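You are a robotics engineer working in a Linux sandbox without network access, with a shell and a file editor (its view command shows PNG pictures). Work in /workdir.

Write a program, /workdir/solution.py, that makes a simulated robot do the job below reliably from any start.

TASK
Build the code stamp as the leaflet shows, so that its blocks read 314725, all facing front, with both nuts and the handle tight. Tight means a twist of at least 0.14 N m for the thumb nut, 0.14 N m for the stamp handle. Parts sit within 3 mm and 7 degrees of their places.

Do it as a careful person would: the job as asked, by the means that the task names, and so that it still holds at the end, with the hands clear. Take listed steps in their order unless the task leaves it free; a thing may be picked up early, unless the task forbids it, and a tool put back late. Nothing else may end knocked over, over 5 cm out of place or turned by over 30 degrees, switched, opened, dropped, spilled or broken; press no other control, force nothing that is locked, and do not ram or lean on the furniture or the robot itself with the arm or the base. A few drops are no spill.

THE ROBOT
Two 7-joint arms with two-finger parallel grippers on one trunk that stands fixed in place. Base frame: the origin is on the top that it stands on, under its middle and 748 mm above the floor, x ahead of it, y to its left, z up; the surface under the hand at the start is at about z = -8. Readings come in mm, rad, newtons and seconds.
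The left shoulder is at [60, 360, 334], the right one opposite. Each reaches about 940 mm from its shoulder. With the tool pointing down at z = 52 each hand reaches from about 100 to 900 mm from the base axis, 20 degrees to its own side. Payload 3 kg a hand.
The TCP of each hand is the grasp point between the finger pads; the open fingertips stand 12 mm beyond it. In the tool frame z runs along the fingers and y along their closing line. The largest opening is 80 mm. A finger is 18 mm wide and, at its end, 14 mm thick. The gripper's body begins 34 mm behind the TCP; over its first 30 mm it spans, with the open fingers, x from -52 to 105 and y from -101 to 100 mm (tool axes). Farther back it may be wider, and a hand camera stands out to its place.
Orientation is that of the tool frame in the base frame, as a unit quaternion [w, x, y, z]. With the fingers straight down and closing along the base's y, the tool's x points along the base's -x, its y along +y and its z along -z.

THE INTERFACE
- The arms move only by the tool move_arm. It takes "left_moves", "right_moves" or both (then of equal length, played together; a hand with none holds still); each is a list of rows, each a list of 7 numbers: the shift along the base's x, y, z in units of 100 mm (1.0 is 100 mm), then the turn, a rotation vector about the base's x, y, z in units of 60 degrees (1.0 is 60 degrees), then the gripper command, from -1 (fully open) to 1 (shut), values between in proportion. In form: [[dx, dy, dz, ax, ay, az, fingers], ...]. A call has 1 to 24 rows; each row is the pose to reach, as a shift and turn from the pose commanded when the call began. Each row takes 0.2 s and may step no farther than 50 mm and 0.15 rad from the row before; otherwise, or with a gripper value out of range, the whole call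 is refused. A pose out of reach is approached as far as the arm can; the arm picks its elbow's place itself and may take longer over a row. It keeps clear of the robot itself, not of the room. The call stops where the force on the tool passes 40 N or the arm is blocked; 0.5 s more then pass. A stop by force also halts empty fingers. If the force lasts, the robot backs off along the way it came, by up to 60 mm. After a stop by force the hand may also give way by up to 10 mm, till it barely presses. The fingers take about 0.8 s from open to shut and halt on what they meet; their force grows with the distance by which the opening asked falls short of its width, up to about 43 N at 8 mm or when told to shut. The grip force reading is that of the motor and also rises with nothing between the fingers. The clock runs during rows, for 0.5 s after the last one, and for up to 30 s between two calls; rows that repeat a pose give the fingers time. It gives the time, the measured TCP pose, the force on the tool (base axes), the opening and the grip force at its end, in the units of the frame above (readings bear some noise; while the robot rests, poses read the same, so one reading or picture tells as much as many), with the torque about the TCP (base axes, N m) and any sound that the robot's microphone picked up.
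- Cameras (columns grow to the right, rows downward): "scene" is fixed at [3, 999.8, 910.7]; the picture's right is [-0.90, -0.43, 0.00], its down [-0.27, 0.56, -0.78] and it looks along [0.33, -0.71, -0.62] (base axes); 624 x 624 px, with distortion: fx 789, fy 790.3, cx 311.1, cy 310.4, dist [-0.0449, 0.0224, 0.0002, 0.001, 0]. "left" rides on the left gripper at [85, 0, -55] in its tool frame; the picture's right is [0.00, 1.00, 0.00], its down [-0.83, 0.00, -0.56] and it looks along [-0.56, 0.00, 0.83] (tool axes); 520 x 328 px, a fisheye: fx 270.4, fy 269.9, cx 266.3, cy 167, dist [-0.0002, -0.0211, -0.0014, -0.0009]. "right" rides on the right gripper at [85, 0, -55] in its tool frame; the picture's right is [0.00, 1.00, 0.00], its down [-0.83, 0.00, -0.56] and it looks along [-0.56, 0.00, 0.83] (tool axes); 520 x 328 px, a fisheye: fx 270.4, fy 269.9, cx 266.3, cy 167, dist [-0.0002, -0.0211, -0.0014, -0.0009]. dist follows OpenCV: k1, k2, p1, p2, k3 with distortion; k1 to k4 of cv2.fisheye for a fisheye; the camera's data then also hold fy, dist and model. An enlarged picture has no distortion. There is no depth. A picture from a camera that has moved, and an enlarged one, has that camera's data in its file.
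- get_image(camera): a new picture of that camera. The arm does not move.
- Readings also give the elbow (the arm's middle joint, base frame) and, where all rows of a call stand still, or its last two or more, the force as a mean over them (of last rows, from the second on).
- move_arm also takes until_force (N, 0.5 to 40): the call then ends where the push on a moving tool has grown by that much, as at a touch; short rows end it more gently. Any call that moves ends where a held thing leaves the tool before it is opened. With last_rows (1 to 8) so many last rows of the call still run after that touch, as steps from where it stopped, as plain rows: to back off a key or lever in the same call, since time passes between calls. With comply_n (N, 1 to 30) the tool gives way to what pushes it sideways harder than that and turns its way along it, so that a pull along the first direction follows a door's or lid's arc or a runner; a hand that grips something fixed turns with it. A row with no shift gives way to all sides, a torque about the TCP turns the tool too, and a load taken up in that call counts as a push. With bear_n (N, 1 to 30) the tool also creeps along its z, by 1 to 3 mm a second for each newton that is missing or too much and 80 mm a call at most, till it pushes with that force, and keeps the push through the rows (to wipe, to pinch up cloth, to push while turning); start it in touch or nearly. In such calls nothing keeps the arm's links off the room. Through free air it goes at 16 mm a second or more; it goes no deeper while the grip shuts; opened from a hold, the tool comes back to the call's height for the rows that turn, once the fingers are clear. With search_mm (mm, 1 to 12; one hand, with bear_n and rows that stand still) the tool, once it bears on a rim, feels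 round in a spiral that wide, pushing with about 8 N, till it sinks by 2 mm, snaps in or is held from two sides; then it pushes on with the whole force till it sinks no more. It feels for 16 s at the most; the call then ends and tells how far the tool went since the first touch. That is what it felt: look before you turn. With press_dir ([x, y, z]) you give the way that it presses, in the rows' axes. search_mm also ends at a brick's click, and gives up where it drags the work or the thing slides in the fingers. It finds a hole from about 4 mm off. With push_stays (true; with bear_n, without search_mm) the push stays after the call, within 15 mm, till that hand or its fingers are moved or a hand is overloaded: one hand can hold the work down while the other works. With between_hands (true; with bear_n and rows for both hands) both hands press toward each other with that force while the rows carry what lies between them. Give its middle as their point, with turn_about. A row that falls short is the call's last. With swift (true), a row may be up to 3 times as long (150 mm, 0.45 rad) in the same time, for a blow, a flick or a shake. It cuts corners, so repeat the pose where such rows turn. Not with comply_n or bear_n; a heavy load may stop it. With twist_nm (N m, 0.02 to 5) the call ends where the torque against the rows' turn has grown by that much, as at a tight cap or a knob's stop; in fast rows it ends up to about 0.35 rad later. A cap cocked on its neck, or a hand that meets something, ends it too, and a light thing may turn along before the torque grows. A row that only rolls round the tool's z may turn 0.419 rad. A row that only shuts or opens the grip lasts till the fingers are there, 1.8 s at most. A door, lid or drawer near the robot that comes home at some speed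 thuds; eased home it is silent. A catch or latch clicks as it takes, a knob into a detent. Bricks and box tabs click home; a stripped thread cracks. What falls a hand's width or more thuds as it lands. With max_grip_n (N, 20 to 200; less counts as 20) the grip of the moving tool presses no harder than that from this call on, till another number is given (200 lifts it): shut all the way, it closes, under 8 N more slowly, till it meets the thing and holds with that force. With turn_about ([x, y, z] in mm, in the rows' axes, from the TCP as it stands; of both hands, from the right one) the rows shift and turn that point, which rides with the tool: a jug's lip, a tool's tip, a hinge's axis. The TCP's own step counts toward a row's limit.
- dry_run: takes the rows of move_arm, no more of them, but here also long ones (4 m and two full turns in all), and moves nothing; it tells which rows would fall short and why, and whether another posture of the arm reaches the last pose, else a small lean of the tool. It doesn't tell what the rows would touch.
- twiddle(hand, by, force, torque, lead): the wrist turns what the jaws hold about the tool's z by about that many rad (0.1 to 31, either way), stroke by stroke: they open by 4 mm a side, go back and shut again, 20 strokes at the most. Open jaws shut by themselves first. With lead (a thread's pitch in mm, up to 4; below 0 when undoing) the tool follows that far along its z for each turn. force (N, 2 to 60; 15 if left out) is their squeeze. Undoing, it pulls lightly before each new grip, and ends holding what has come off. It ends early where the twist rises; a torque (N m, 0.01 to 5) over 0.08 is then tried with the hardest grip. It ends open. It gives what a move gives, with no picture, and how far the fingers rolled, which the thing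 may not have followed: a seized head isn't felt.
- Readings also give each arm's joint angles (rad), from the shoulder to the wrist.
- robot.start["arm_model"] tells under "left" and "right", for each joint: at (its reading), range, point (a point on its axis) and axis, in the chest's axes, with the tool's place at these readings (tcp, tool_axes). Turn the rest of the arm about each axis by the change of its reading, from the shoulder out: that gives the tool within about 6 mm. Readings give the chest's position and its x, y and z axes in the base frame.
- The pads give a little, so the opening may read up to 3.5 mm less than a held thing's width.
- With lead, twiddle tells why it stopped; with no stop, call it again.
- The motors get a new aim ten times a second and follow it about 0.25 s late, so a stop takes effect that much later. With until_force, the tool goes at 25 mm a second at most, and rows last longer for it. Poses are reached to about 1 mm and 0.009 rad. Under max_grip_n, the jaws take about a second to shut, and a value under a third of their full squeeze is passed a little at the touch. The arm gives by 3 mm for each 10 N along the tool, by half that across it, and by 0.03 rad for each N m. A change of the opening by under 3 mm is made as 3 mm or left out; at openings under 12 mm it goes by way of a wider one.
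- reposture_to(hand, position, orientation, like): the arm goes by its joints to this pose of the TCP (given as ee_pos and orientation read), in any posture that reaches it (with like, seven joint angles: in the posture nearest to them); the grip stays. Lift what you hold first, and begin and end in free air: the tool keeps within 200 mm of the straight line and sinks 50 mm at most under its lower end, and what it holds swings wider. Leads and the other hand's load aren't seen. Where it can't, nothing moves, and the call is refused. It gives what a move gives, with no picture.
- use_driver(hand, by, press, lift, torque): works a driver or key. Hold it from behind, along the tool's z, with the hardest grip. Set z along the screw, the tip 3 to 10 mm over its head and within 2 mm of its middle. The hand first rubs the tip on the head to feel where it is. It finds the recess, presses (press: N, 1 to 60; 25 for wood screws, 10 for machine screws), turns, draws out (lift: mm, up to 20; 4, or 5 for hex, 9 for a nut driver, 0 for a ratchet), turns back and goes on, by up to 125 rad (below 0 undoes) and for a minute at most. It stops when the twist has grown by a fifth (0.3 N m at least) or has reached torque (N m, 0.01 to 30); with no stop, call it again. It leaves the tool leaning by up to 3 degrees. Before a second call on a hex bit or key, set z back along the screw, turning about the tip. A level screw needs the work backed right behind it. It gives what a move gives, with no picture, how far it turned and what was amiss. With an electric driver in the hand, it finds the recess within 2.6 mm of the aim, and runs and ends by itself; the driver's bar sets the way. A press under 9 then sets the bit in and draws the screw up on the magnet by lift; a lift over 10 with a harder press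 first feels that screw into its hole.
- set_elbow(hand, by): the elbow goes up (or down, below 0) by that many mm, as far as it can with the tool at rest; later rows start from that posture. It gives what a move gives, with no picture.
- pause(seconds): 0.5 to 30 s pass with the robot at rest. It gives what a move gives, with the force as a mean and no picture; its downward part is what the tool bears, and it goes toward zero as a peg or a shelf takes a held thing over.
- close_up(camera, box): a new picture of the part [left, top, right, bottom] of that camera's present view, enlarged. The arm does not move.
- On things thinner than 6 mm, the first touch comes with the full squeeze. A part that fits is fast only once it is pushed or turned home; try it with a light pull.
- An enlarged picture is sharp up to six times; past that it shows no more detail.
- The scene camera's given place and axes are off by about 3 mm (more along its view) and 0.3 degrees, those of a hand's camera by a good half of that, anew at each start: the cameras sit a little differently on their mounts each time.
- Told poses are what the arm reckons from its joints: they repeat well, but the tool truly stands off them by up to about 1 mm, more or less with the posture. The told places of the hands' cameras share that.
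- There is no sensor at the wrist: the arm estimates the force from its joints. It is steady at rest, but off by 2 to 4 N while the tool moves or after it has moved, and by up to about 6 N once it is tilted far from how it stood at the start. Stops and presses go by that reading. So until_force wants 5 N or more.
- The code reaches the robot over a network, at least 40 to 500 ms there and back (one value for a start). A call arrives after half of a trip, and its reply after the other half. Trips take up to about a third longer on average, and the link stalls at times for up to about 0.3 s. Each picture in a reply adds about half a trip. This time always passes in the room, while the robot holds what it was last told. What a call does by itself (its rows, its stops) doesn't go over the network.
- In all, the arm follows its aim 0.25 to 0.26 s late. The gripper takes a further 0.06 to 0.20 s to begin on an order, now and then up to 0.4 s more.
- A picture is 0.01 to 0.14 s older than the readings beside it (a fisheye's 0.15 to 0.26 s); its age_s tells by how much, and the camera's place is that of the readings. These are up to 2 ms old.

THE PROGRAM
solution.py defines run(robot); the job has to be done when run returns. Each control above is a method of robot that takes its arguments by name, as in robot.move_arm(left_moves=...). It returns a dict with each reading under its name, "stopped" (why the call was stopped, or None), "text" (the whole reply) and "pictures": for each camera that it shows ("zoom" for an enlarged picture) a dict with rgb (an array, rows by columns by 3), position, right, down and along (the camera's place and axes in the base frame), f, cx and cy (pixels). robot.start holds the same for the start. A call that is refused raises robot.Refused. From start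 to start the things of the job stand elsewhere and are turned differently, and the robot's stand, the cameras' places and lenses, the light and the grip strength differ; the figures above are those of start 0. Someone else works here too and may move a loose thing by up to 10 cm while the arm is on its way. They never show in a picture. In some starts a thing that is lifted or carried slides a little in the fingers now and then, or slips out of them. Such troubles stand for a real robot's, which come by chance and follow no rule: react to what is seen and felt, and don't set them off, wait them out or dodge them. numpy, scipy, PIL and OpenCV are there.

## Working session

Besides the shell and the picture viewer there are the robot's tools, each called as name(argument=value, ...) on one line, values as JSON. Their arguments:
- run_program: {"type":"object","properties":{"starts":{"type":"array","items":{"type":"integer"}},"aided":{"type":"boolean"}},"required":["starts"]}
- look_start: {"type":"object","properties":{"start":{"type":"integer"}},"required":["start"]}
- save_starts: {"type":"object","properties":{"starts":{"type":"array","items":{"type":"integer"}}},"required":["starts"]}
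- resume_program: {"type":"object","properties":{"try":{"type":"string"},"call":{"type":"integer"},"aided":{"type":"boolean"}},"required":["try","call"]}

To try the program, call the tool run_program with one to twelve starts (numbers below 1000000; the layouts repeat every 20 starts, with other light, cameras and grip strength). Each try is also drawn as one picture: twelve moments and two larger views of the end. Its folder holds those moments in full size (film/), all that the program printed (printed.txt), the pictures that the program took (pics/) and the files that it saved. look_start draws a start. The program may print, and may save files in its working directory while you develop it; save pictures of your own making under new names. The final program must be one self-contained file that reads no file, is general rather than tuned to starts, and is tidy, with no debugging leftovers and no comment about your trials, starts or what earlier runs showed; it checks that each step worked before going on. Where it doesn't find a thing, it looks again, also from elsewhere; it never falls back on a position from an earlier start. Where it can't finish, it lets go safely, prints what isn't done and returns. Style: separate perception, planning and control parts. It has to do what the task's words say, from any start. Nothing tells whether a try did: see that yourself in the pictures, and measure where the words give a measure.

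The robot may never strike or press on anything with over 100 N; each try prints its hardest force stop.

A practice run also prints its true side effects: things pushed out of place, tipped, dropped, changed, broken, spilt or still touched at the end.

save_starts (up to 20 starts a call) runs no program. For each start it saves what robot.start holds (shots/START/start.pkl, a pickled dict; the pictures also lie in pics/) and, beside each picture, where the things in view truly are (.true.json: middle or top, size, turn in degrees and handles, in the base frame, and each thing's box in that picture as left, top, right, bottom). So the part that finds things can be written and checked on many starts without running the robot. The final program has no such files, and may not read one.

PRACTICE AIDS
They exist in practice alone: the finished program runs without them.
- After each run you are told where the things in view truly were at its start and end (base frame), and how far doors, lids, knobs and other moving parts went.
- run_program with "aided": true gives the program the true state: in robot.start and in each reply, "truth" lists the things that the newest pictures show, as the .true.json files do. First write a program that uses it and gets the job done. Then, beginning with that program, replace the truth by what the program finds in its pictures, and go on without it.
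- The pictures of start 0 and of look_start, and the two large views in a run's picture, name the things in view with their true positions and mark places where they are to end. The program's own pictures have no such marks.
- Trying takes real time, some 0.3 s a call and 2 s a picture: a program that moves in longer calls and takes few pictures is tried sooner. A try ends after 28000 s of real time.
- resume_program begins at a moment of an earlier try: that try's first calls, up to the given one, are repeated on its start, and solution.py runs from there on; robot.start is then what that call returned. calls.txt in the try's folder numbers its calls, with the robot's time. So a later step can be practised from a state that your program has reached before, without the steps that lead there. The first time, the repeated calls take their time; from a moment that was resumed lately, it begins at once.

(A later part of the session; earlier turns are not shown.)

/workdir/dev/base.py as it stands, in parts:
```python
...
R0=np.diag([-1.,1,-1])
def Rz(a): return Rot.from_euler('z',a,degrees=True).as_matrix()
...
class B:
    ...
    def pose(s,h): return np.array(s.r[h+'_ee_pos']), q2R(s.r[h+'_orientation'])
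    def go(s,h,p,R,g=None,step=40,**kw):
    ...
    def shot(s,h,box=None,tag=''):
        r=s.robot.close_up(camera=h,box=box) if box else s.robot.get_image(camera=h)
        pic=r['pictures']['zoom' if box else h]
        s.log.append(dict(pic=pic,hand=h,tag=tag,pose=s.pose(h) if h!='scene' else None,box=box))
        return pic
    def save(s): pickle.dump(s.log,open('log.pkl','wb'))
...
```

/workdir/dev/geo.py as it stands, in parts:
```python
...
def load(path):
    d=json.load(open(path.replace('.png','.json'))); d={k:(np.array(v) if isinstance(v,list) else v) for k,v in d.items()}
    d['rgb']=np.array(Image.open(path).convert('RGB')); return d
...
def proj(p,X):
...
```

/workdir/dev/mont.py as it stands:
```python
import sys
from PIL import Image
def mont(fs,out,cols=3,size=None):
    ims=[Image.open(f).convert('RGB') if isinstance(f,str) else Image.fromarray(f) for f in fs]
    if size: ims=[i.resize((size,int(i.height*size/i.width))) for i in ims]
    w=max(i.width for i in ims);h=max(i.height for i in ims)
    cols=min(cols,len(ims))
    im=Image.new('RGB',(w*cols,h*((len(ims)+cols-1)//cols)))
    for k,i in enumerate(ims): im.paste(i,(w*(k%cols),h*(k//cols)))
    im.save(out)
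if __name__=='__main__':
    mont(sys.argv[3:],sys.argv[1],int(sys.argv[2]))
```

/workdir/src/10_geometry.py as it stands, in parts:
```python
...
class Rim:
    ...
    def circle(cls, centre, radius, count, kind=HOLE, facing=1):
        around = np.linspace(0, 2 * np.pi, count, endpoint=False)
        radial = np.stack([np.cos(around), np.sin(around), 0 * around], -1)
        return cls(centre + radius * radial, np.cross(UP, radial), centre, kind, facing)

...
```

run_program(starts=[10])

```text
start 10: the program ran to its end; ended at 114 s after 65 calls; force stops 0; side effects: none; picture: runs/006_start10/film.png
truly, at the start (base frame, mm): number one block middle [325.0, 313.0, 20.0], turned -87.0 degrees; number two block middle [253.0, 360.0, 20.0], turned -87.0 degrees; number three block middle [329.0, 213.0, 20.0], turned -87.0 degrees; number four block middle [257.0, 260.0, 20.0], turned -87.0 degrees; number five block middle [323.0, 363.0, 20.0], turned -87.0 degrees; number seven block middle [260.0, 210.0, 20.0], turned -87.0 degrees; back plate middle [376.0, -165.0, 24.0], turned -87.0 degrees; thumb nut middle [283.0, -99.0, 12.0], turned -87.0 degrees; thumb nut middle [286.0, -159.0, 12.0], turned -87.0 degrees; stamp handle middle [289.0, -234.0, 40.0], turned -87.0 degrees; leaflet middle [616.0, 76.0, 125.0], turned -87.0 degrees; red t-shirt middle [380.0, 574.0, 29.0], its own corners (two of the hem, then the upper outer ends) [[312.0, 577.0, -3.0], [373.0, 574.0, -2.0], [418.0, 485.0, -1.0], [320.0, 634.0, -3.0]], the middle of its top edge [483.0, 555.0, -2.0], 19% lying open; returns basket middle [389.0, 566.0, 25.0], turned -87.0 degrees; stamp kit board middle [346.0, 64.0, 6.0], turned -87.0 degrees; number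 zero block middle [327.0, 263.0, 20.0], turned -87.0 degrees; stamp frame middle [316.0, 62.0, 33.0], turned -87.0 degrees
truly, at the end (base frame, mm): number one block middle [325.0, 313.0, 20.0], turned -87.0 degrees; number two block middle [253.0, 360.0, 20.0], turned -87.0 degrees; number three block middle [329.0, 213.0, 20.0], turned -87.0 degrees; number four block middle [257.0, 260.0, 20.0], turned -87.0 degrees; number five block middle [323.0, 363.0, 20.0], turned -87.0 degrees; number seven block middle [260.0, 210.0, 20.0], turned -87.0 degrees; back plate middle [376.0, -165.0, 24.0], turned -87.0 degrees; thumb nut middle [283.0, -99.0, 12.0], turned -87.0 degrees; thumb nut middle [286.0, -159.0, 12.0], turned -87.0 degrees; stamp handle middle [289.0, -234.0, 40.0], turned -87.0 degrees; stamp frame middle [316.0, 62.0, 33.0], turned -87.0 degrees; stamp kit board middle [346.0, 64.0, 6.0], turned -87.0 degrees; number zero block middle [327.0, 263.0, 20.0], turned -87.0 degrees; number six block middle [255.0, 310.0, 20.0], turned -87.0 degrees; leaflet middle [616.0, 76.0, 125.0], turned -87.0 degrees; red t-shirt middle [380.0, 574.0, 29.0], its own corners (two of the hem, then the upper outer ends) [[312.0, 577.0, -3.0], [373.0, 574.0, -2.0], [418.0, 485.0, -1.0], [320.0, 634.0, -3.0]], the middle of its top edge [483.0, 555.0, -2.0], 19% lying open
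 -1.9, 0.6]
slow descent 10 [0.8 0.6 0.4] [-0.2 -0.2 -0.1] [0.717, 0.386, 0.323, 2.292, -0.262, 0.499, -0.374] [-0.8, -1.2, -0.4]
slow descent 20 [0.9 0.6 0.6] [-0.2 -0.2 -0.1] [0.714, 0.386, 0.325, 2.292, -0.264, 0.499, -0.374] [-1.1, -0.7, 1.0]
back [0.7 0.4 0.6] [-0.2 -0.2 -0. ] [0.705, 0.361, 0.337, 2.297, -0.248, 0.518, -0.384] [1.0, -1.0, 0.0]
x 1 [0.4 0.4 0.5] [-0.2 -0.2 -0. ] [0.705, 0.361, 0.337, 2.297, -0.248, 0.518, -0.384] [0.9, -1.0, 0.0]
x 2 [0.5 1.1 0.2] [-0.2 -0.1 -0. ] [0.705, 0.363, 0.337, 2.293, -0.248, 0.52, -0.384] [0.6, -1.6, -0.4]
x 3 [0.3 0.7 0.7] [-0.2 -0.2 -0. ] [0.703, 0.361, 0.337, 2.293, -0.248, 0.52, -0.386] [-1.0, -0.5, -0.4]
x 4 [0.9 0.1 0.3] [-0.3 -0.2 -0. ] [0.703, 0.361, 0.337, 2.293, -0.248, 0.52, -0.387] [-1.2, -0.9, -0.5]
x 5 [0.6 0.1 0.4] [-0.2 -0.2 -0. ] [0.702, 0.361, 0.337, 2.295, -0.248, 0.52, -0.387] [-1.4, -0.8, -0.5]
x 6 [0.8 0.8 0.6] [-0.2 -0.1 -0. ] [0.703, 0.363, 0.337, 2.29, -0.248, 0.522, -0.387] [-1.2, -1.2, -1.1]
x 7 [0.4 0.8 0.7] [-0.2 -0.2 -0. ] [0.703, 0.363, 0.337, 2.292, -0.248, 0.522, -0.387] [-1.2, -1.2, -1.0]
x 8 [0.9 0.  0.6] [-0.2 -0.2 -0. ] [0.702, 0.363, 0.337, 2.292, -0.248, 0.52, -0.389] [-1.0, -0.8, -0.1]
x 9 [1.1 0.8 0.4] [-0.3 -0.2 -0. ] [0.702, 0.365, 0.337, 2.288, -0.248, 0.522, -0.389] [-0.9, -0.1, -0.6]
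x 10 [0.7 0.8 0.5] [-0.2 -0.2 -0. ] [0.702, 0.365, 0.337, 2.288, -0.248, 0.522, -0.389] [-0.9, -0.1, -0.6]
y 1 [0.7 0.4 0.4] [-0.2 -0.2 -0. ] [0.702, 0.365, 0.337, 2.288, -0.248, 0.522, -0.389] [-0.9, -0.1, -0.6]
y 2 [ 0.7 -0.   0.4] [-0.2 -0.2 -0. ] [0.702, 0.365, 0.337, 2.288, -0.248, 0.522, -0.389] [-0.9, 0.0, -0.6]
y 3 [1.3 0.3 0.3] [-0.3 -0.2 -0. ] [0.702, 0.368, 0.335, 2.285, -0.248, 0.524, -0.391] [-1.3, -1.1, -0.9]
y 4 [0.5 0.7 0.5] [-0.2 -0.2 -0. ] [0.703, 0.368, 0.335, 2.285, -0.248, 0.524, -0.387] [-0.6, -1.2, -1.2]
y 5 [0.5 0.3 0.4] [-0.2 -0.2 -0. ] [0.703, 0.368, 0.335, 2.285, -0.248, 0.524, -0.387] [-0.5, -1.1, -1.2]
y 6 [1.2 0.6 0.5] [-0.2 -0.1 -0. ] [0.703, 0.37, 0.335, 2.279, -0.25, 0.525, -0.389] [-1.4, -1.3, -1.3]
y 7 [1.2 0.2 0.5] [-0.2 -0.2 -0. ] [0.703, 0.37, 0.335, 2.281, -0.25, 0.525, -0.387] [-1.4, -1.3, -1.3]
y 8 [0.3 0.6 0.5] [-0.2 -0.2 -0. ] [0.705, 0.37, 0.335, 2.279, -0.25, 0.525, -0.386] [-1.4, -1.4, -0.8]
y 9 [0.4 0.2 0.5] [-0.2 -0.2 -0. ] [0.705, 0.37, 0.335, 2.279, -0.25, 0.525, -0.386] [-1.3, -1.4, -0.8]
y 10 [1.2 0.5 0.3] [-0.2 -0.1 -0. ] [0.705, 0.374, 0.335, 2.276, -0.25, 0.527, -0.386] [-1.5, -2.1, -0.1]
[1.1 0.4 0.3]
[1.1 0.4 0.3]
[1.1 0.4 0.3]
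```

```bash
cd /workdir; cat $(ls -d runs/* | tail -1)/printed.txt
```

```text
rest [0.7 0.4 0.6] [-0.2 -0.  -0. ] [0.696, 0.361, 0.344, 2.297, -0.244, 0.518, -0.387] [-0.3, -0.1, 0.9]
step [0, 0, 10, 0, 0, 0] [0.9 0.4 0.7] [-0.2 -0.  -0. ] [0.696, 0.361, 0.346, 2.297, -0.246, 0.518, -0.389] [0.1, -0.4, 0.4]
step [5, 0, 0, 0, 0, 0] [1.  0.3 0.7] [-0.2 -0.  -0. ] [0.695, 0.361, 0.346, 2.297, -0.246, 0.518, -0.387] [-0.7, -1.4, -0.4]
step [0, 5, 0, 0, 0, 0] [1.  0.3 0.4] [-0.2 -0.  -0. ] [0.695, 0.361, 0.346, 2.297, -0.246, 0.518, -0.387] [-2.1, -0.2, -0.2]
step [4, 4, 6, 1, 1, 2] [0.8 0.9 1. ] [-0.2 -0.   0.1] [0.695, 0.361, 0.347, 2.295, -0.246, 0.52, -0.387] [0.7, -1.2, 0.9]
step [-4, -4, 6, -1, -1, -2] [1.2 0.4 0.3] [-0.3 -0.2 -0. ] [0.7, 0.363, 0.342, 2.295, -0.255, 0.52, -0.379] [-1.3, -1.1, -0.3]
step [0, 0, 10, 0, 0, 0] [0.9 0.8 0.6] [-0.3 -0.2 -0.1] [0.698, 0.363, 0.344, 2.293, -0.255, 0.52, -0.377] [-0.8, 0.4, -0.1]
step [5, 0, 0, 0, 0, 0] [0.6 0.9 0.3] [-0.3 -0.2 -0.1] [0.698, 0.361, 0.344, 2.295, -0.255, 0.52, -0.377] [-0.2, -0.2, -0.4]
step [0, 5, 0, 0, 0, 0] [0.8 1.2 0.2] [-0.3 -0.2 -0.1] [0.698, 0.363, 0.344, 2.295, -0.257, 0.52, -0.377] [-0.7, 0.1, -0.2]
step [4, 4, 6, 1, 1, 2] [0.8 0.8 0.8] [-0.1 -0.1 -0.1] [0.691, 0.361, 0.349, 2.297, -0.248, 0.518, -0.384] [0.3, 0.4, 1.7]
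step [-4, -4, 6, -1, -1, -2] [0.7 0.7 0.7] [-0.3 -0.2 -0.2] [0.696, 0.361, 0.346, 2.295, -0.255, 0.52, -0.375] [-2.6, -1.1, 2.0]
diag off 0 [1.1 1.3 0.4] [ 0.  -0.2  0.2] [0.691, 0.363, 0.351, 2.295, -0.251, 0.517, -0.387] [0.0, -0.5, 0.0]
diag off 0.3 [0.5 0.9 0.6] [ 0.   0.  -0.1] [0.689, 0.361, 0.351, 2.297, -0.25, 0.517, -0.382] [0.7, -0.1, 0.2]
diag off 0.6 [0.9 0.3 0.3] [-0.2 -0.2 -0. ] [0.693, 0.363, 0.347, 2.297, -0.257, 0.518, -0.379] [0.4, 1.1, -0.2]
diag off 0.9 [1.  0.7 1.1] [-0.2 -0.2 -0. ] [0.691, 0.363, 0.349, 2.293, -0.257, 0.52, -0.38] [-2.5, -0.7, 0.2]
diag off 1.2 [0.7 0.9 1.3] [-0.2 -0.2 -0. ] [0.691, 0.363, 0.351, 2.293, -0.257, 0.522, -0.38] [-0.2, -0.1, 0.0]
diag offy 0 [0.8 0.4 0.7] [-0.2 -0.2  0.1] [0.691, 0.361, 0.351, 2.297, -0.257, 0.518, -0.379] [-0.3, -0.5, 0.4]
diag offy 0.3 [0.9 0.6 1. ] [-0.2 -0.1  0.2] [0.691, 0.363, 0.353, 2.293, -0.257, 0.522, -0.38] [-1.5, -1.0, -0.1]
diag offy 0.6 [0.9 0.2 1. ] [-0.   0.2  0.2] [0.684, 0.363, 0.356, 2.295, -0.25, 0.518, -0.389] [-1.2, -1.2, 0.2]
diag offy 0.9 [1.  0.9 0.7] [-0.1  0.1  0.1] [0.719, 0.36, 0.325, 2.293, -0.229, 0.518, -0.4] [-1.9, -1.7, -0.4]
diag offy 1.2 [0.9 0.7 0.5] [-0.2 -0.  -0. ] [0.721, 0.361, 0.325, 2.292, -0.23, 0.52, -0.396] [-1.1, -1.7, -0.6]
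dither [0.6 0.6 0.8] [-0.2 -0.   0.2] [0.717, 0.36, 0.326, 2.297, -0.234, 0.518, -0.398] [-0.3, -0.6, 0.8]
dither [1.4 0.9 0.8] [-0.2 -0.1  0.2] [0.716, 0.36, 0.326, 2.293, -0.239, 0.52, -0.393] [-1.6, -0.7, 0.1]
dither [1.1 0.7 0.5] [-0.2 -0.2 -0. ] [0.714, 0.361, 0.328, 2.295, -0.241, 0.518, -0.389] [-2.5, 0.3, -0.6]
down 1 [1.  0.7 0.7] [-0.3 -0.2 -0. ] [0.716, 0.363, 0.328, 2.295, -0.243, 0.517, -0.387] [-2.4, 0.5, -0.2]
down 2 [0.9 0.7 0. ] [-0.3 -0.2 -0. ] [0.717, 0.368, 0.325, 2.293, -0.246, 0.513, -0.386] [-2.8, 0.5, 1.2]
down 3 [0.9 0.9 0.9] [-0.2 -0.1 -0. ] [0.717, 0.37, 0.325, 2.293, -0.248, 0.51, -0.384] [-2.3, 0.1, 1.1]
down 4 [1.1 0.8 0.8] [-0.2 -0.2 -0. ] [0.719, 0.375, 0.323, 2.293, -0.251, 0.508, -0.382] [-2.5, -0.6, 1.9]
down 5 [0.6 0.4 1. ] [-0.2 -0.2 -0. ] [0.719, 0.377, 0.321, 2.295, -0.253, 0.503, -0.38] [-1.7, -0.9, 1.0]
down 6 [0.7 0.6 0.1] [-0.2 -0.2 -0. ] [0.721, 0.382, 0.319, 2.293, -0.257, 0.499, -0.377] [-1.1, -1.6, 1.2]
down 7 [0.9 0.5 0.9] [-0.2 -0.2 -0. ] [0.723, 0.384, 0.318, 2.293, -0.258, 0.497, -0.377] [-1.5, -1.0, 0.9]
down 8 [0.7 0.6 0.3] [-0.2 -0.1 -0. ] [0.724, 0.389, 0.316, 2.292, -0.262, 0.494, -0.374] [-0.8, -0.7, 0.7]
down 9 [0.7 0.4 0.9] [-0.2 -0.1 -0. ] [0.724, 0.393, 0.314, 2.292, -0.264, 0.492, -0.374] [-0.6, -0.2, 0.1]
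down 10 [0.9 0.6 1.1] [-0.2 -0.1 -0. ] [0.726, 0.396, 0.312, 2.29, -0.265, 0.489, -0.372] [-1.8, -0.7, -0.1]
back [0.9 0.1 0.1] [-0.2 -0.2 -0. ] [0.712, 0.36, 0.33, 2.297, -0.243, 0.517, -0.387] [-0.5, -0.5, -0.6]
slow descent 3 [ 0.9 -0.2  0.5] [-0.2 -0.1 -0.1] [0.719, 0.382, 0.321, 2.293, -0.258, 0.499, -0.375] [-1.3, -1.9, 0.6]
slow descent 10 [0.8 0.6 0.4] [-0.2 -0.2 -0.1] [0.717, 0.386, 0.323, 2.292, -0.262, 0.499, -0.374] [-0.8, -1.2, -0.4]
slow descent 20 [0.9 0.6 0.6] [-0.2 -0.2 -0.1] [0.714, 0.386, 0.325, 2.292, -0.264, 0.499, -0.374] [-1.1, -0.7, 1.0]
back [0.7 0.4 0.6] [-0.2 -0.2 -0. ] [0.705, 0.361, 0.337, 2.297, -0.248, 0.518, -0.384] [1.0, -1.0, 0.0]
x 1 [0.4 0.4 0.5] [-0.2 -0.2 -0. ] [0.705, 0.361, 0.337, 2.297, -0.248, 0.518, -0.384] [0.9, -1.0, 0.0]
x 2 [0.5 1.1 0.2] [-0.2 -0.1 -0. ] [0.705, 0.363, 0.337, 2.293, -0.248, 0.52, -0.384] [0.6, -1.6, -0.4]
x 3 [0.3 0.7 0.7] [-0.2 -0.2 -0. ] [0.703, 0.361, 0.337, 2.293, -0.248, 0.52, -0.386] [-1.0, -0.5, -0.4]
x 4 [0.9 0.1 0.3] [-0.3 -0.2 -0. ] [0.703, 0.361, 0.337, 2.293, -0.248, 0.52, -0.387] [-1.2, -0.9, -0.5]
x 5 [0.6 0.1 0.4] [-0.2 -0.2 -0. ] [0.702, 0.361, 0.337, 2.295, -0.248, 0.52, -0.387] [-1.4, -0.8, -0.5]
x 6 [0.8 0.8 0.6] [-0.2 -0.1 -0. ] [0.703, 0.363, 0.337, 2.29, -0.248, 0.522, -0.387] [-1.2, -1.2, -1.1]
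x 7 [0.4 0.8 0.7] [-0.2 -0.2 -0. ] [0.703, 0.363, 0.337, 2.292, -0.248, 0.522, -0.387] [-1.2, -1.2, -1.0]
x 8 [0.9 0.  0.6] [-0.2 -0.2 -0. ] [0.702, 0.363, 0.337, 2.292, -0.248, 0.52, -0.389] [-1.0, -0.8, -0.1]
x 9 [1.1 0.8 0.4] [-0.3 -0.2 -0. ] [0.702, 0.365, 0.337, 2.288, -0.248, 0.522, -0.389] [-0.9, -0.1, -0.6]
x 10 [0.7 0.8 0.5] [-0.2 -0.2 -0. ] [0.702, 0.365, 0.337, 2.288, -0.248, 0.522, -0.389] [-0.9, -0.1, -0.6]
y 1 [0.7 0.4 0.4] [-0.2 -0.2 -0. ] [0.702, 0.365, 0.337, 2.288, -0.248, 0.522, -0.389] [-0.9, -0.1, -0.6]
y 2 [ 0.7 -0.   0.4] [-0.2 -0.2 -0. ] [0.702, 0.365, 0.337, 2.288, -0.248, 0.522, -0.389] [-0.9, 0.0, -0.6]
y 3 [1.3 0.3 0.3] [-0.3 -0.2 -0. ] [0.702, 0.368, 0.335, 2.285, -0.248, 0.524, -0.391] [-1.3, -1.1, -0.9]
y 4 [0.5 0.7 0.5] [-0.2 -0.2 -0. ] [0.703, 0.368, 0.335, 2.285, -0.248, 0.524, -0.387] [-0.6, -1.2, -1.2]
y 5 [0.5 0.3 0.4] [-0.2 -0.2 -0. ] [0.703, 0.368, 0.335, 2.285, -0.248, 0.524, -0.387] [-0.5, -1.1, -1.2]
y 6 [1.2 0.6 0.5] [-0.2 -0.1 -0. ] [0.703, 0.37, 0.335, 2.279, -0.25, 0.525, -0.389] [-1.4, -1.3, -1.3]
y 7 [1.2 0.2 0.5] [-0.2 -0.2 -0. ] [0.703, 0.37, 0.335, 2.281, -0.25, 0.525, -0.387] [-1.4, -1.3, -1.3]
y 8 [0.3 0.6 0.5] [-0.2 -0.2 -0. ] [0.705, 0.37, 0.335, 2.279, -0.25, 0.525, -0.386] [-1.4, -1.4, -0.8]
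y 9 [0.4 0.2 0.5] [-0.2 -0.2 -0. ] [0.705, 0.37, 0.335, 2.279, -0.25, 0.525, -0.386] [-1.3, -1.4, -0.8]
y 10 [1.2 0.5 0.3] [-0.2 -0.1 -0. ] [0.705, 0.374, 0.335, 2.276, -0.25, 0.527, -0.386] [-1.5, -2.1, -0.1]
[1.1 0.4 0.3]
[1.1 0.4 0.3]
[1.1 0.4 0.3]
```

```bash
cd /workdir; cat dev/base.py dev/geo.py > solution.py; cat >> solution.py <<'E'
def run(robot):
    b=B(robot); h='right'
    cam=robot.start['pictures']['scene']
    T=np.array([380.,-330,160]); d=T-cam['position']; az=np.degrees(np.arctan2(d[1],d[0]))
    b.go(h,[450,-300,330],R0)
    for psi in (az-90,az):
        R=Rz(psi)@R0
        b.go(h,T,R,g=0); b.r=robot.pause(seconds=.5)
        for c,k in ((-80,190),(-20,70)):
            u,v=proj(cam,T+R@[10,0,c]); b.shot('scene',[int(u-k),int(v-k),int(u+k),int(v+k)]); b.log[-1]['pose']=b.pose(h)
    b.save()
E
```

```text
(no output)
```

run_program(starts=[8])

```text
start 8: the program crashed; ended at 9 s after 8 calls; force stops 0; side effects: none; picture: runs/007_start8/film.png
truly, at the start (base frame, mm): number one block middle [279.0, 231.0, 20.0], turned -90.0 degrees; number two block middle [210.0, 281.0, 20.0], turned -90.0 degrees; number three block middle [279.0, 131.0, 20.0], turned -90.0 degrees; number four block middle [209.0, 181.0, 20.0], turned -90.0 degrees; number five block middle [280.0, 281.0, 20.0], turned -90.0 degrees; number seven block middle [209.0, 131.0, 20.0], turned -90.0 degrees; back plate middle [306.0, -250.0, 24.0], turned -90.0 degrees; thumb nut middle [216.0, -179.0, 12.0], turned -90.0 degrees; thumb nut middle [216.0, -239.0, 12.0], turned -90.0 degrees; stamp handle middle [216.0, -314.0, 40.0], turned -90.0 degrees; leaflet middle [557.0, -21.0, 125.0], turned -90.0 degrees; number zero block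 middle [279.0, 181.0, 20.0], turned -90.0 degrees; red t-shirt middle [347.0, 488.0, 29.0], its own corners (two of the hem, then the upper outer ends) [[280.0, 495.0, -3.0], [341.0, 488.0, -2.0], [381.0, 398.0, -1.0], [291.0, 551.0, -3.0]], the middle of its top edge [449.0, 464.0, -2.0], 19% lying open; stamp kit board middle [288.0, -20.0, 6.0], turned -90.0 degrees; returns basket middle [356.0, 480.0, 25.0], turned -90.0 degrees; stamp frame middle [258.0, -19.0, 33.0], turned -90.0 degrees
truly, at the end (base frame, mm): number one block middle [279.0, 231.0, 20.0], turned -90.0 degrees; number two block middle [210.0, 281.0, 20.0], turned -90.0 degrees; number three block middle [279.0, 131.0, 20.0], turned -90.0 degrees; number four block middle [209.0, 181.0, 20.0], turned -90.0 degrees; number five block middle [280.0, 281.0, 20.0], turned -90.0 degrees; number seven block middle [209.0, 131.0, 20.0], turned -90.0 degrees; back plate middle [306.0, -250.0, 24.0], turned -90.0 degrees; thumb nut middle [216.0, -179.0, 12.0], turned -90.0 degrees; thumb nut middle [216.0, -239.0, 12.0], turned -90.0 degrees; stamp handle middle [216.0, -314.0, 40.0], turned -90.0 degrees; leaflet middle [557.0, -21.0, 125.0], turned -90.0 degrees; stamp kit board middle [288.0, -20.0, 6.0], turned -90.0 degrees; stamp frame middle [258.0, -19.0, 33.0], turned -90.0 degrees; number zero block middle [279.0, 181.0, 20.0], turned -90.0 degrees; red t-shirt middle [347.0, 488.0, 29.0], its own corners (two of the hem, then the upper outer ends) [[280.0, 495.0, -3.0], [341.0, 488.0, -2.0], [381.0, 398.0, -1.0], [291.0, 551.0, -3.0]], the middle of its top edge [449.0, 464.0, -2.0], 19% lying open; returns basket middle [356.0, 480.0, 25.0], turned -90.0 degrees
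Traceback (most recent call last):
  File "solution.py", line 81, in run
    u,v=proj(cam,T+R@[10,0,c]); b.shot('scene',[int(u-k),int(v-k),int(u+k),int(v+k)]); b.log[-1]['pose']=b.pose(h)
                                ~~~~~~^^^^^^^^^^^^^^^^^^^^^^^^^^^^^^^^^^^^^^^^^^^^^^^
  File "solution.py", line 25, in shot
    r=s.robot.close_up(camera=h,box=box) if box else s.robot.get_image(camera=h)
      ~~~~~~~~~~~~~~~~^^^^^^^^^^^^^^^^^^
Refused: 625 is not a number from 0 to 624
```

```bash
cd /workdir; python3 - <<'E'
import sys,pickle,glob; sys.path.insert(0,'dev')
from geo import *
from mont import mont
L=pickle.load(open(sorted(glob.glob('runs/*'))[-1]+'/log.pkl','rb'))
out=[]
for i,l in enumerate(L):
    im=np.clip(l['pic']['rgb']*1.6,0,255).astype(np.uint8); p,R=l['pose']; ax=0 if i<2 else 1
    st=20 if i%2==0 else 10
    for a in range(-120,121,st):
        for z in range(-240,21,st):
            q=np.zeros(3);q[ax]=a;q[2]=z
            u,v=proj(l['pic'],p+R@q); cv2.circle(im,(int(u),int(v)),2 if a and z else 3,(255,0,0) if a and z else (0,255,0),-1)
    out.append(im)
mont(out,'/tmp/a.png',2)
E
```

```text
Traceback (most recent call last):
  File "<stdin>", line 4, in <module>
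FileNotFoundError: [Errno 2] No such file or directory: 'runs/007_start8/log.pkl'
```

View /tmp/a.png

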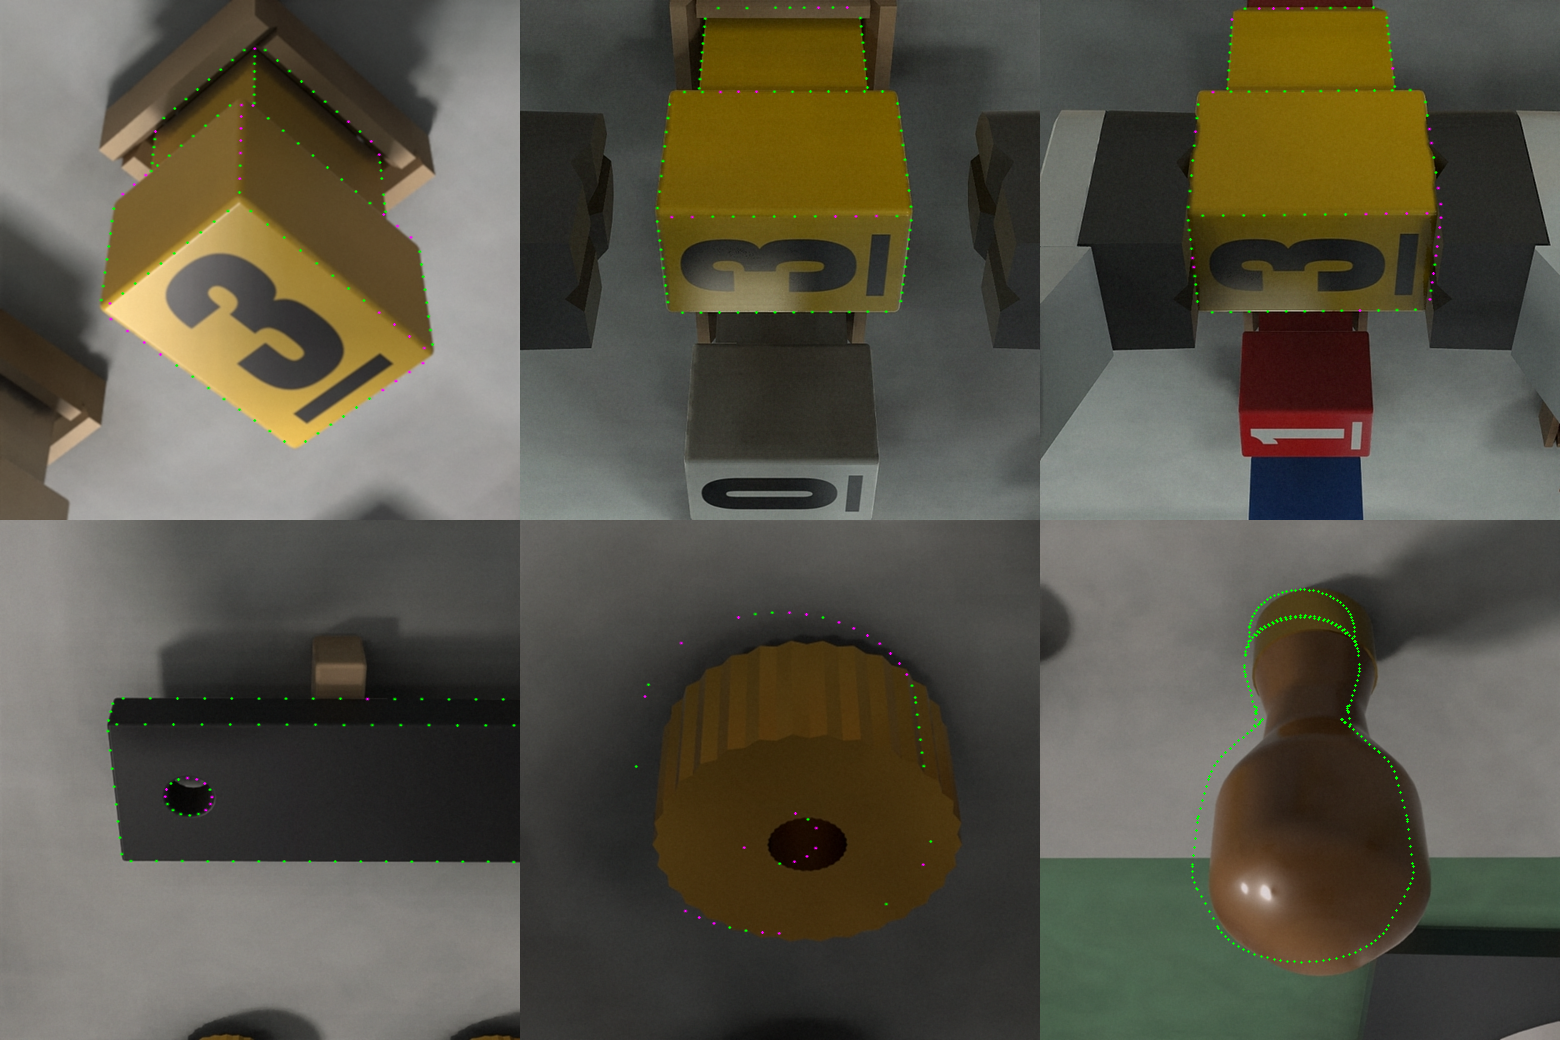

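```bash
cd /workdir; sed -i "s/\[int(u-k),int(v-k),int(u+k),int(v+k)\]/[int(max(0,u-k)),int(max(0,v-k)),int(min(624,u+k)),int(min(624,v+k))]/" solution.py
```

```text
(no output)
```

run_program(starts=[8])

```text
start 8: the program ran to its end; ended at 10 s after 9 calls; force stops 0; side effects: none; picture: runs/008_start8/film.png
truly, at the start (base frame, mm): number one block middle [279.0, 231.0, 20.0], turned -90.0 degrees; number two block middle [210.0, 281.0, 20.0], turned -90.0 degrees; number three block middle [279.0, 131.0, 20.0], turned -90.0 degrees; number four block middle [209.0, 181.0, 20.0], turned -90.0 degrees; number five block middle [280.0, 281.0, 20.0], turned -90.0 degrees; number seven block middle [209.0, 131.0, 20.0], turned -90.0 degrees; back plate middle [306.0, -250.0, 24.0], turned -90.0 degrees; thumb nut middle [216.0, -179.0, 12.0], turned -90.0 degrees; thumb nut middle [216.0, -239.0, 12.0], turned -90.0 degrees; stamp handle middle [216.0, -314.0, 40.0], turned -90.0 degrees; leaflet middle [557.0, -21.0, 125.0], turned -90.0 degrees; number zero block middle [279.0, 181.0, 20.0], turned -90.0 degrees; red t-shirt middle [347.0, 488.0, 29.0], its own corners (two of the hem, then the upper outer ends) [[280.0, 495.0, -3.0], [341.0, 488.0, -2.0], [381.0, 398.0, -1.0], [291.0, 551.0, -3.0]], the middle of its top edge [449.0, 464.0, -2.0], 19% lying open; stamp kit board middle [288.0, -20.0, 6.0], turned -90.0 degrees; returns basket middle [356.0, 480.0, 25.0], turned -90.0 degrees; stamp frame middle [258.0, -19.0, 33.0], turned -90.0 degrees
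truly, at the end (base frame, mm): number one block middle [279.0, 231.0, 20.0], turned -90.0 degrees; number two block middle [210.0, 281.0, 20.0], turned -90.0 degrees; number three block middle [279.0, 131.0, 20.0], turned -90.0 degrees; number four block middle [209.0, 181.0, 20.0], turned -90.0 degrees; number five block middle [280.0, 281.0, 20.0], turned -90.0 degrees; number seven block middle [209.0, 131.0, 20.0], turned -90.0 degrees; back plate middle [306.0, -250.0, 24.0], turned -90.0 degrees; thumb nut middle [216.0, -179.0, 12.0], turned -90.0 degrees; thumb nut middle [216.0, -239.0, 12.0], turned -90.0 degrees; stamp handle middle [216.0, -314.0, 40.0], turned -90.0 degrees; leaflet middle [557.0, -21.0, 125.0], turned -90.0 degrees; stamp kit board middle [288.0, -20.0, 6.0], turned -90.0 degrees; stamp frame middle [258.0, -19.0, 33.0], turned -90.0 degrees; number zero block middle [279.0, 181.0, 20.0], turned -90.0 degrees; red t-shirt middle [347.0, 488.0, 29.0], its own corners (two of the hem, then the upper outer ends) [[280.0, 495.0, -3.0], [341.0, 488.0, -2.0], [381.0, 398.0, -1.0], [291.0, 551.0, -3.0]], the middle of its top edge [449.0, 464.0, -2.0], 19% lying open; returns basket middle [356.0, 480.0, 25.0], turned -90.0 degrees
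```

```bash
cd /workdir; python3 - <<'E'
import sys,pickle,glob; sys.path.insert(0,'dev')
from geo import *
from mont import mont
L=pickle.load(open(sorted(glob.glob('runs/*'))[-1]+'/log.pkl','rb'))
out=[]
for i,l in enumerate(L):
    im=np.clip(l['pic']['rgb']*1.6,0,255).astype(np.uint8); p,R=l['pose']; ax=0 if i<2 else 1
    st=20 if i%2==0 else 10
    for a in range(-120,121,st):
        for z in range(-240,21,st):
            q=np.zeros(3);q[ax]=a;q[2]=z
            u,v=proj(l['pic'],p+R@q); cv2.circle(im,(int(u),int(v)),2 if a and z else 3,(255,0,0) if a and z else (0,255,0),-1)
    out.append(im)
mont(out,'/tmp/a.png',2)
E
```

```text
(no output)
```

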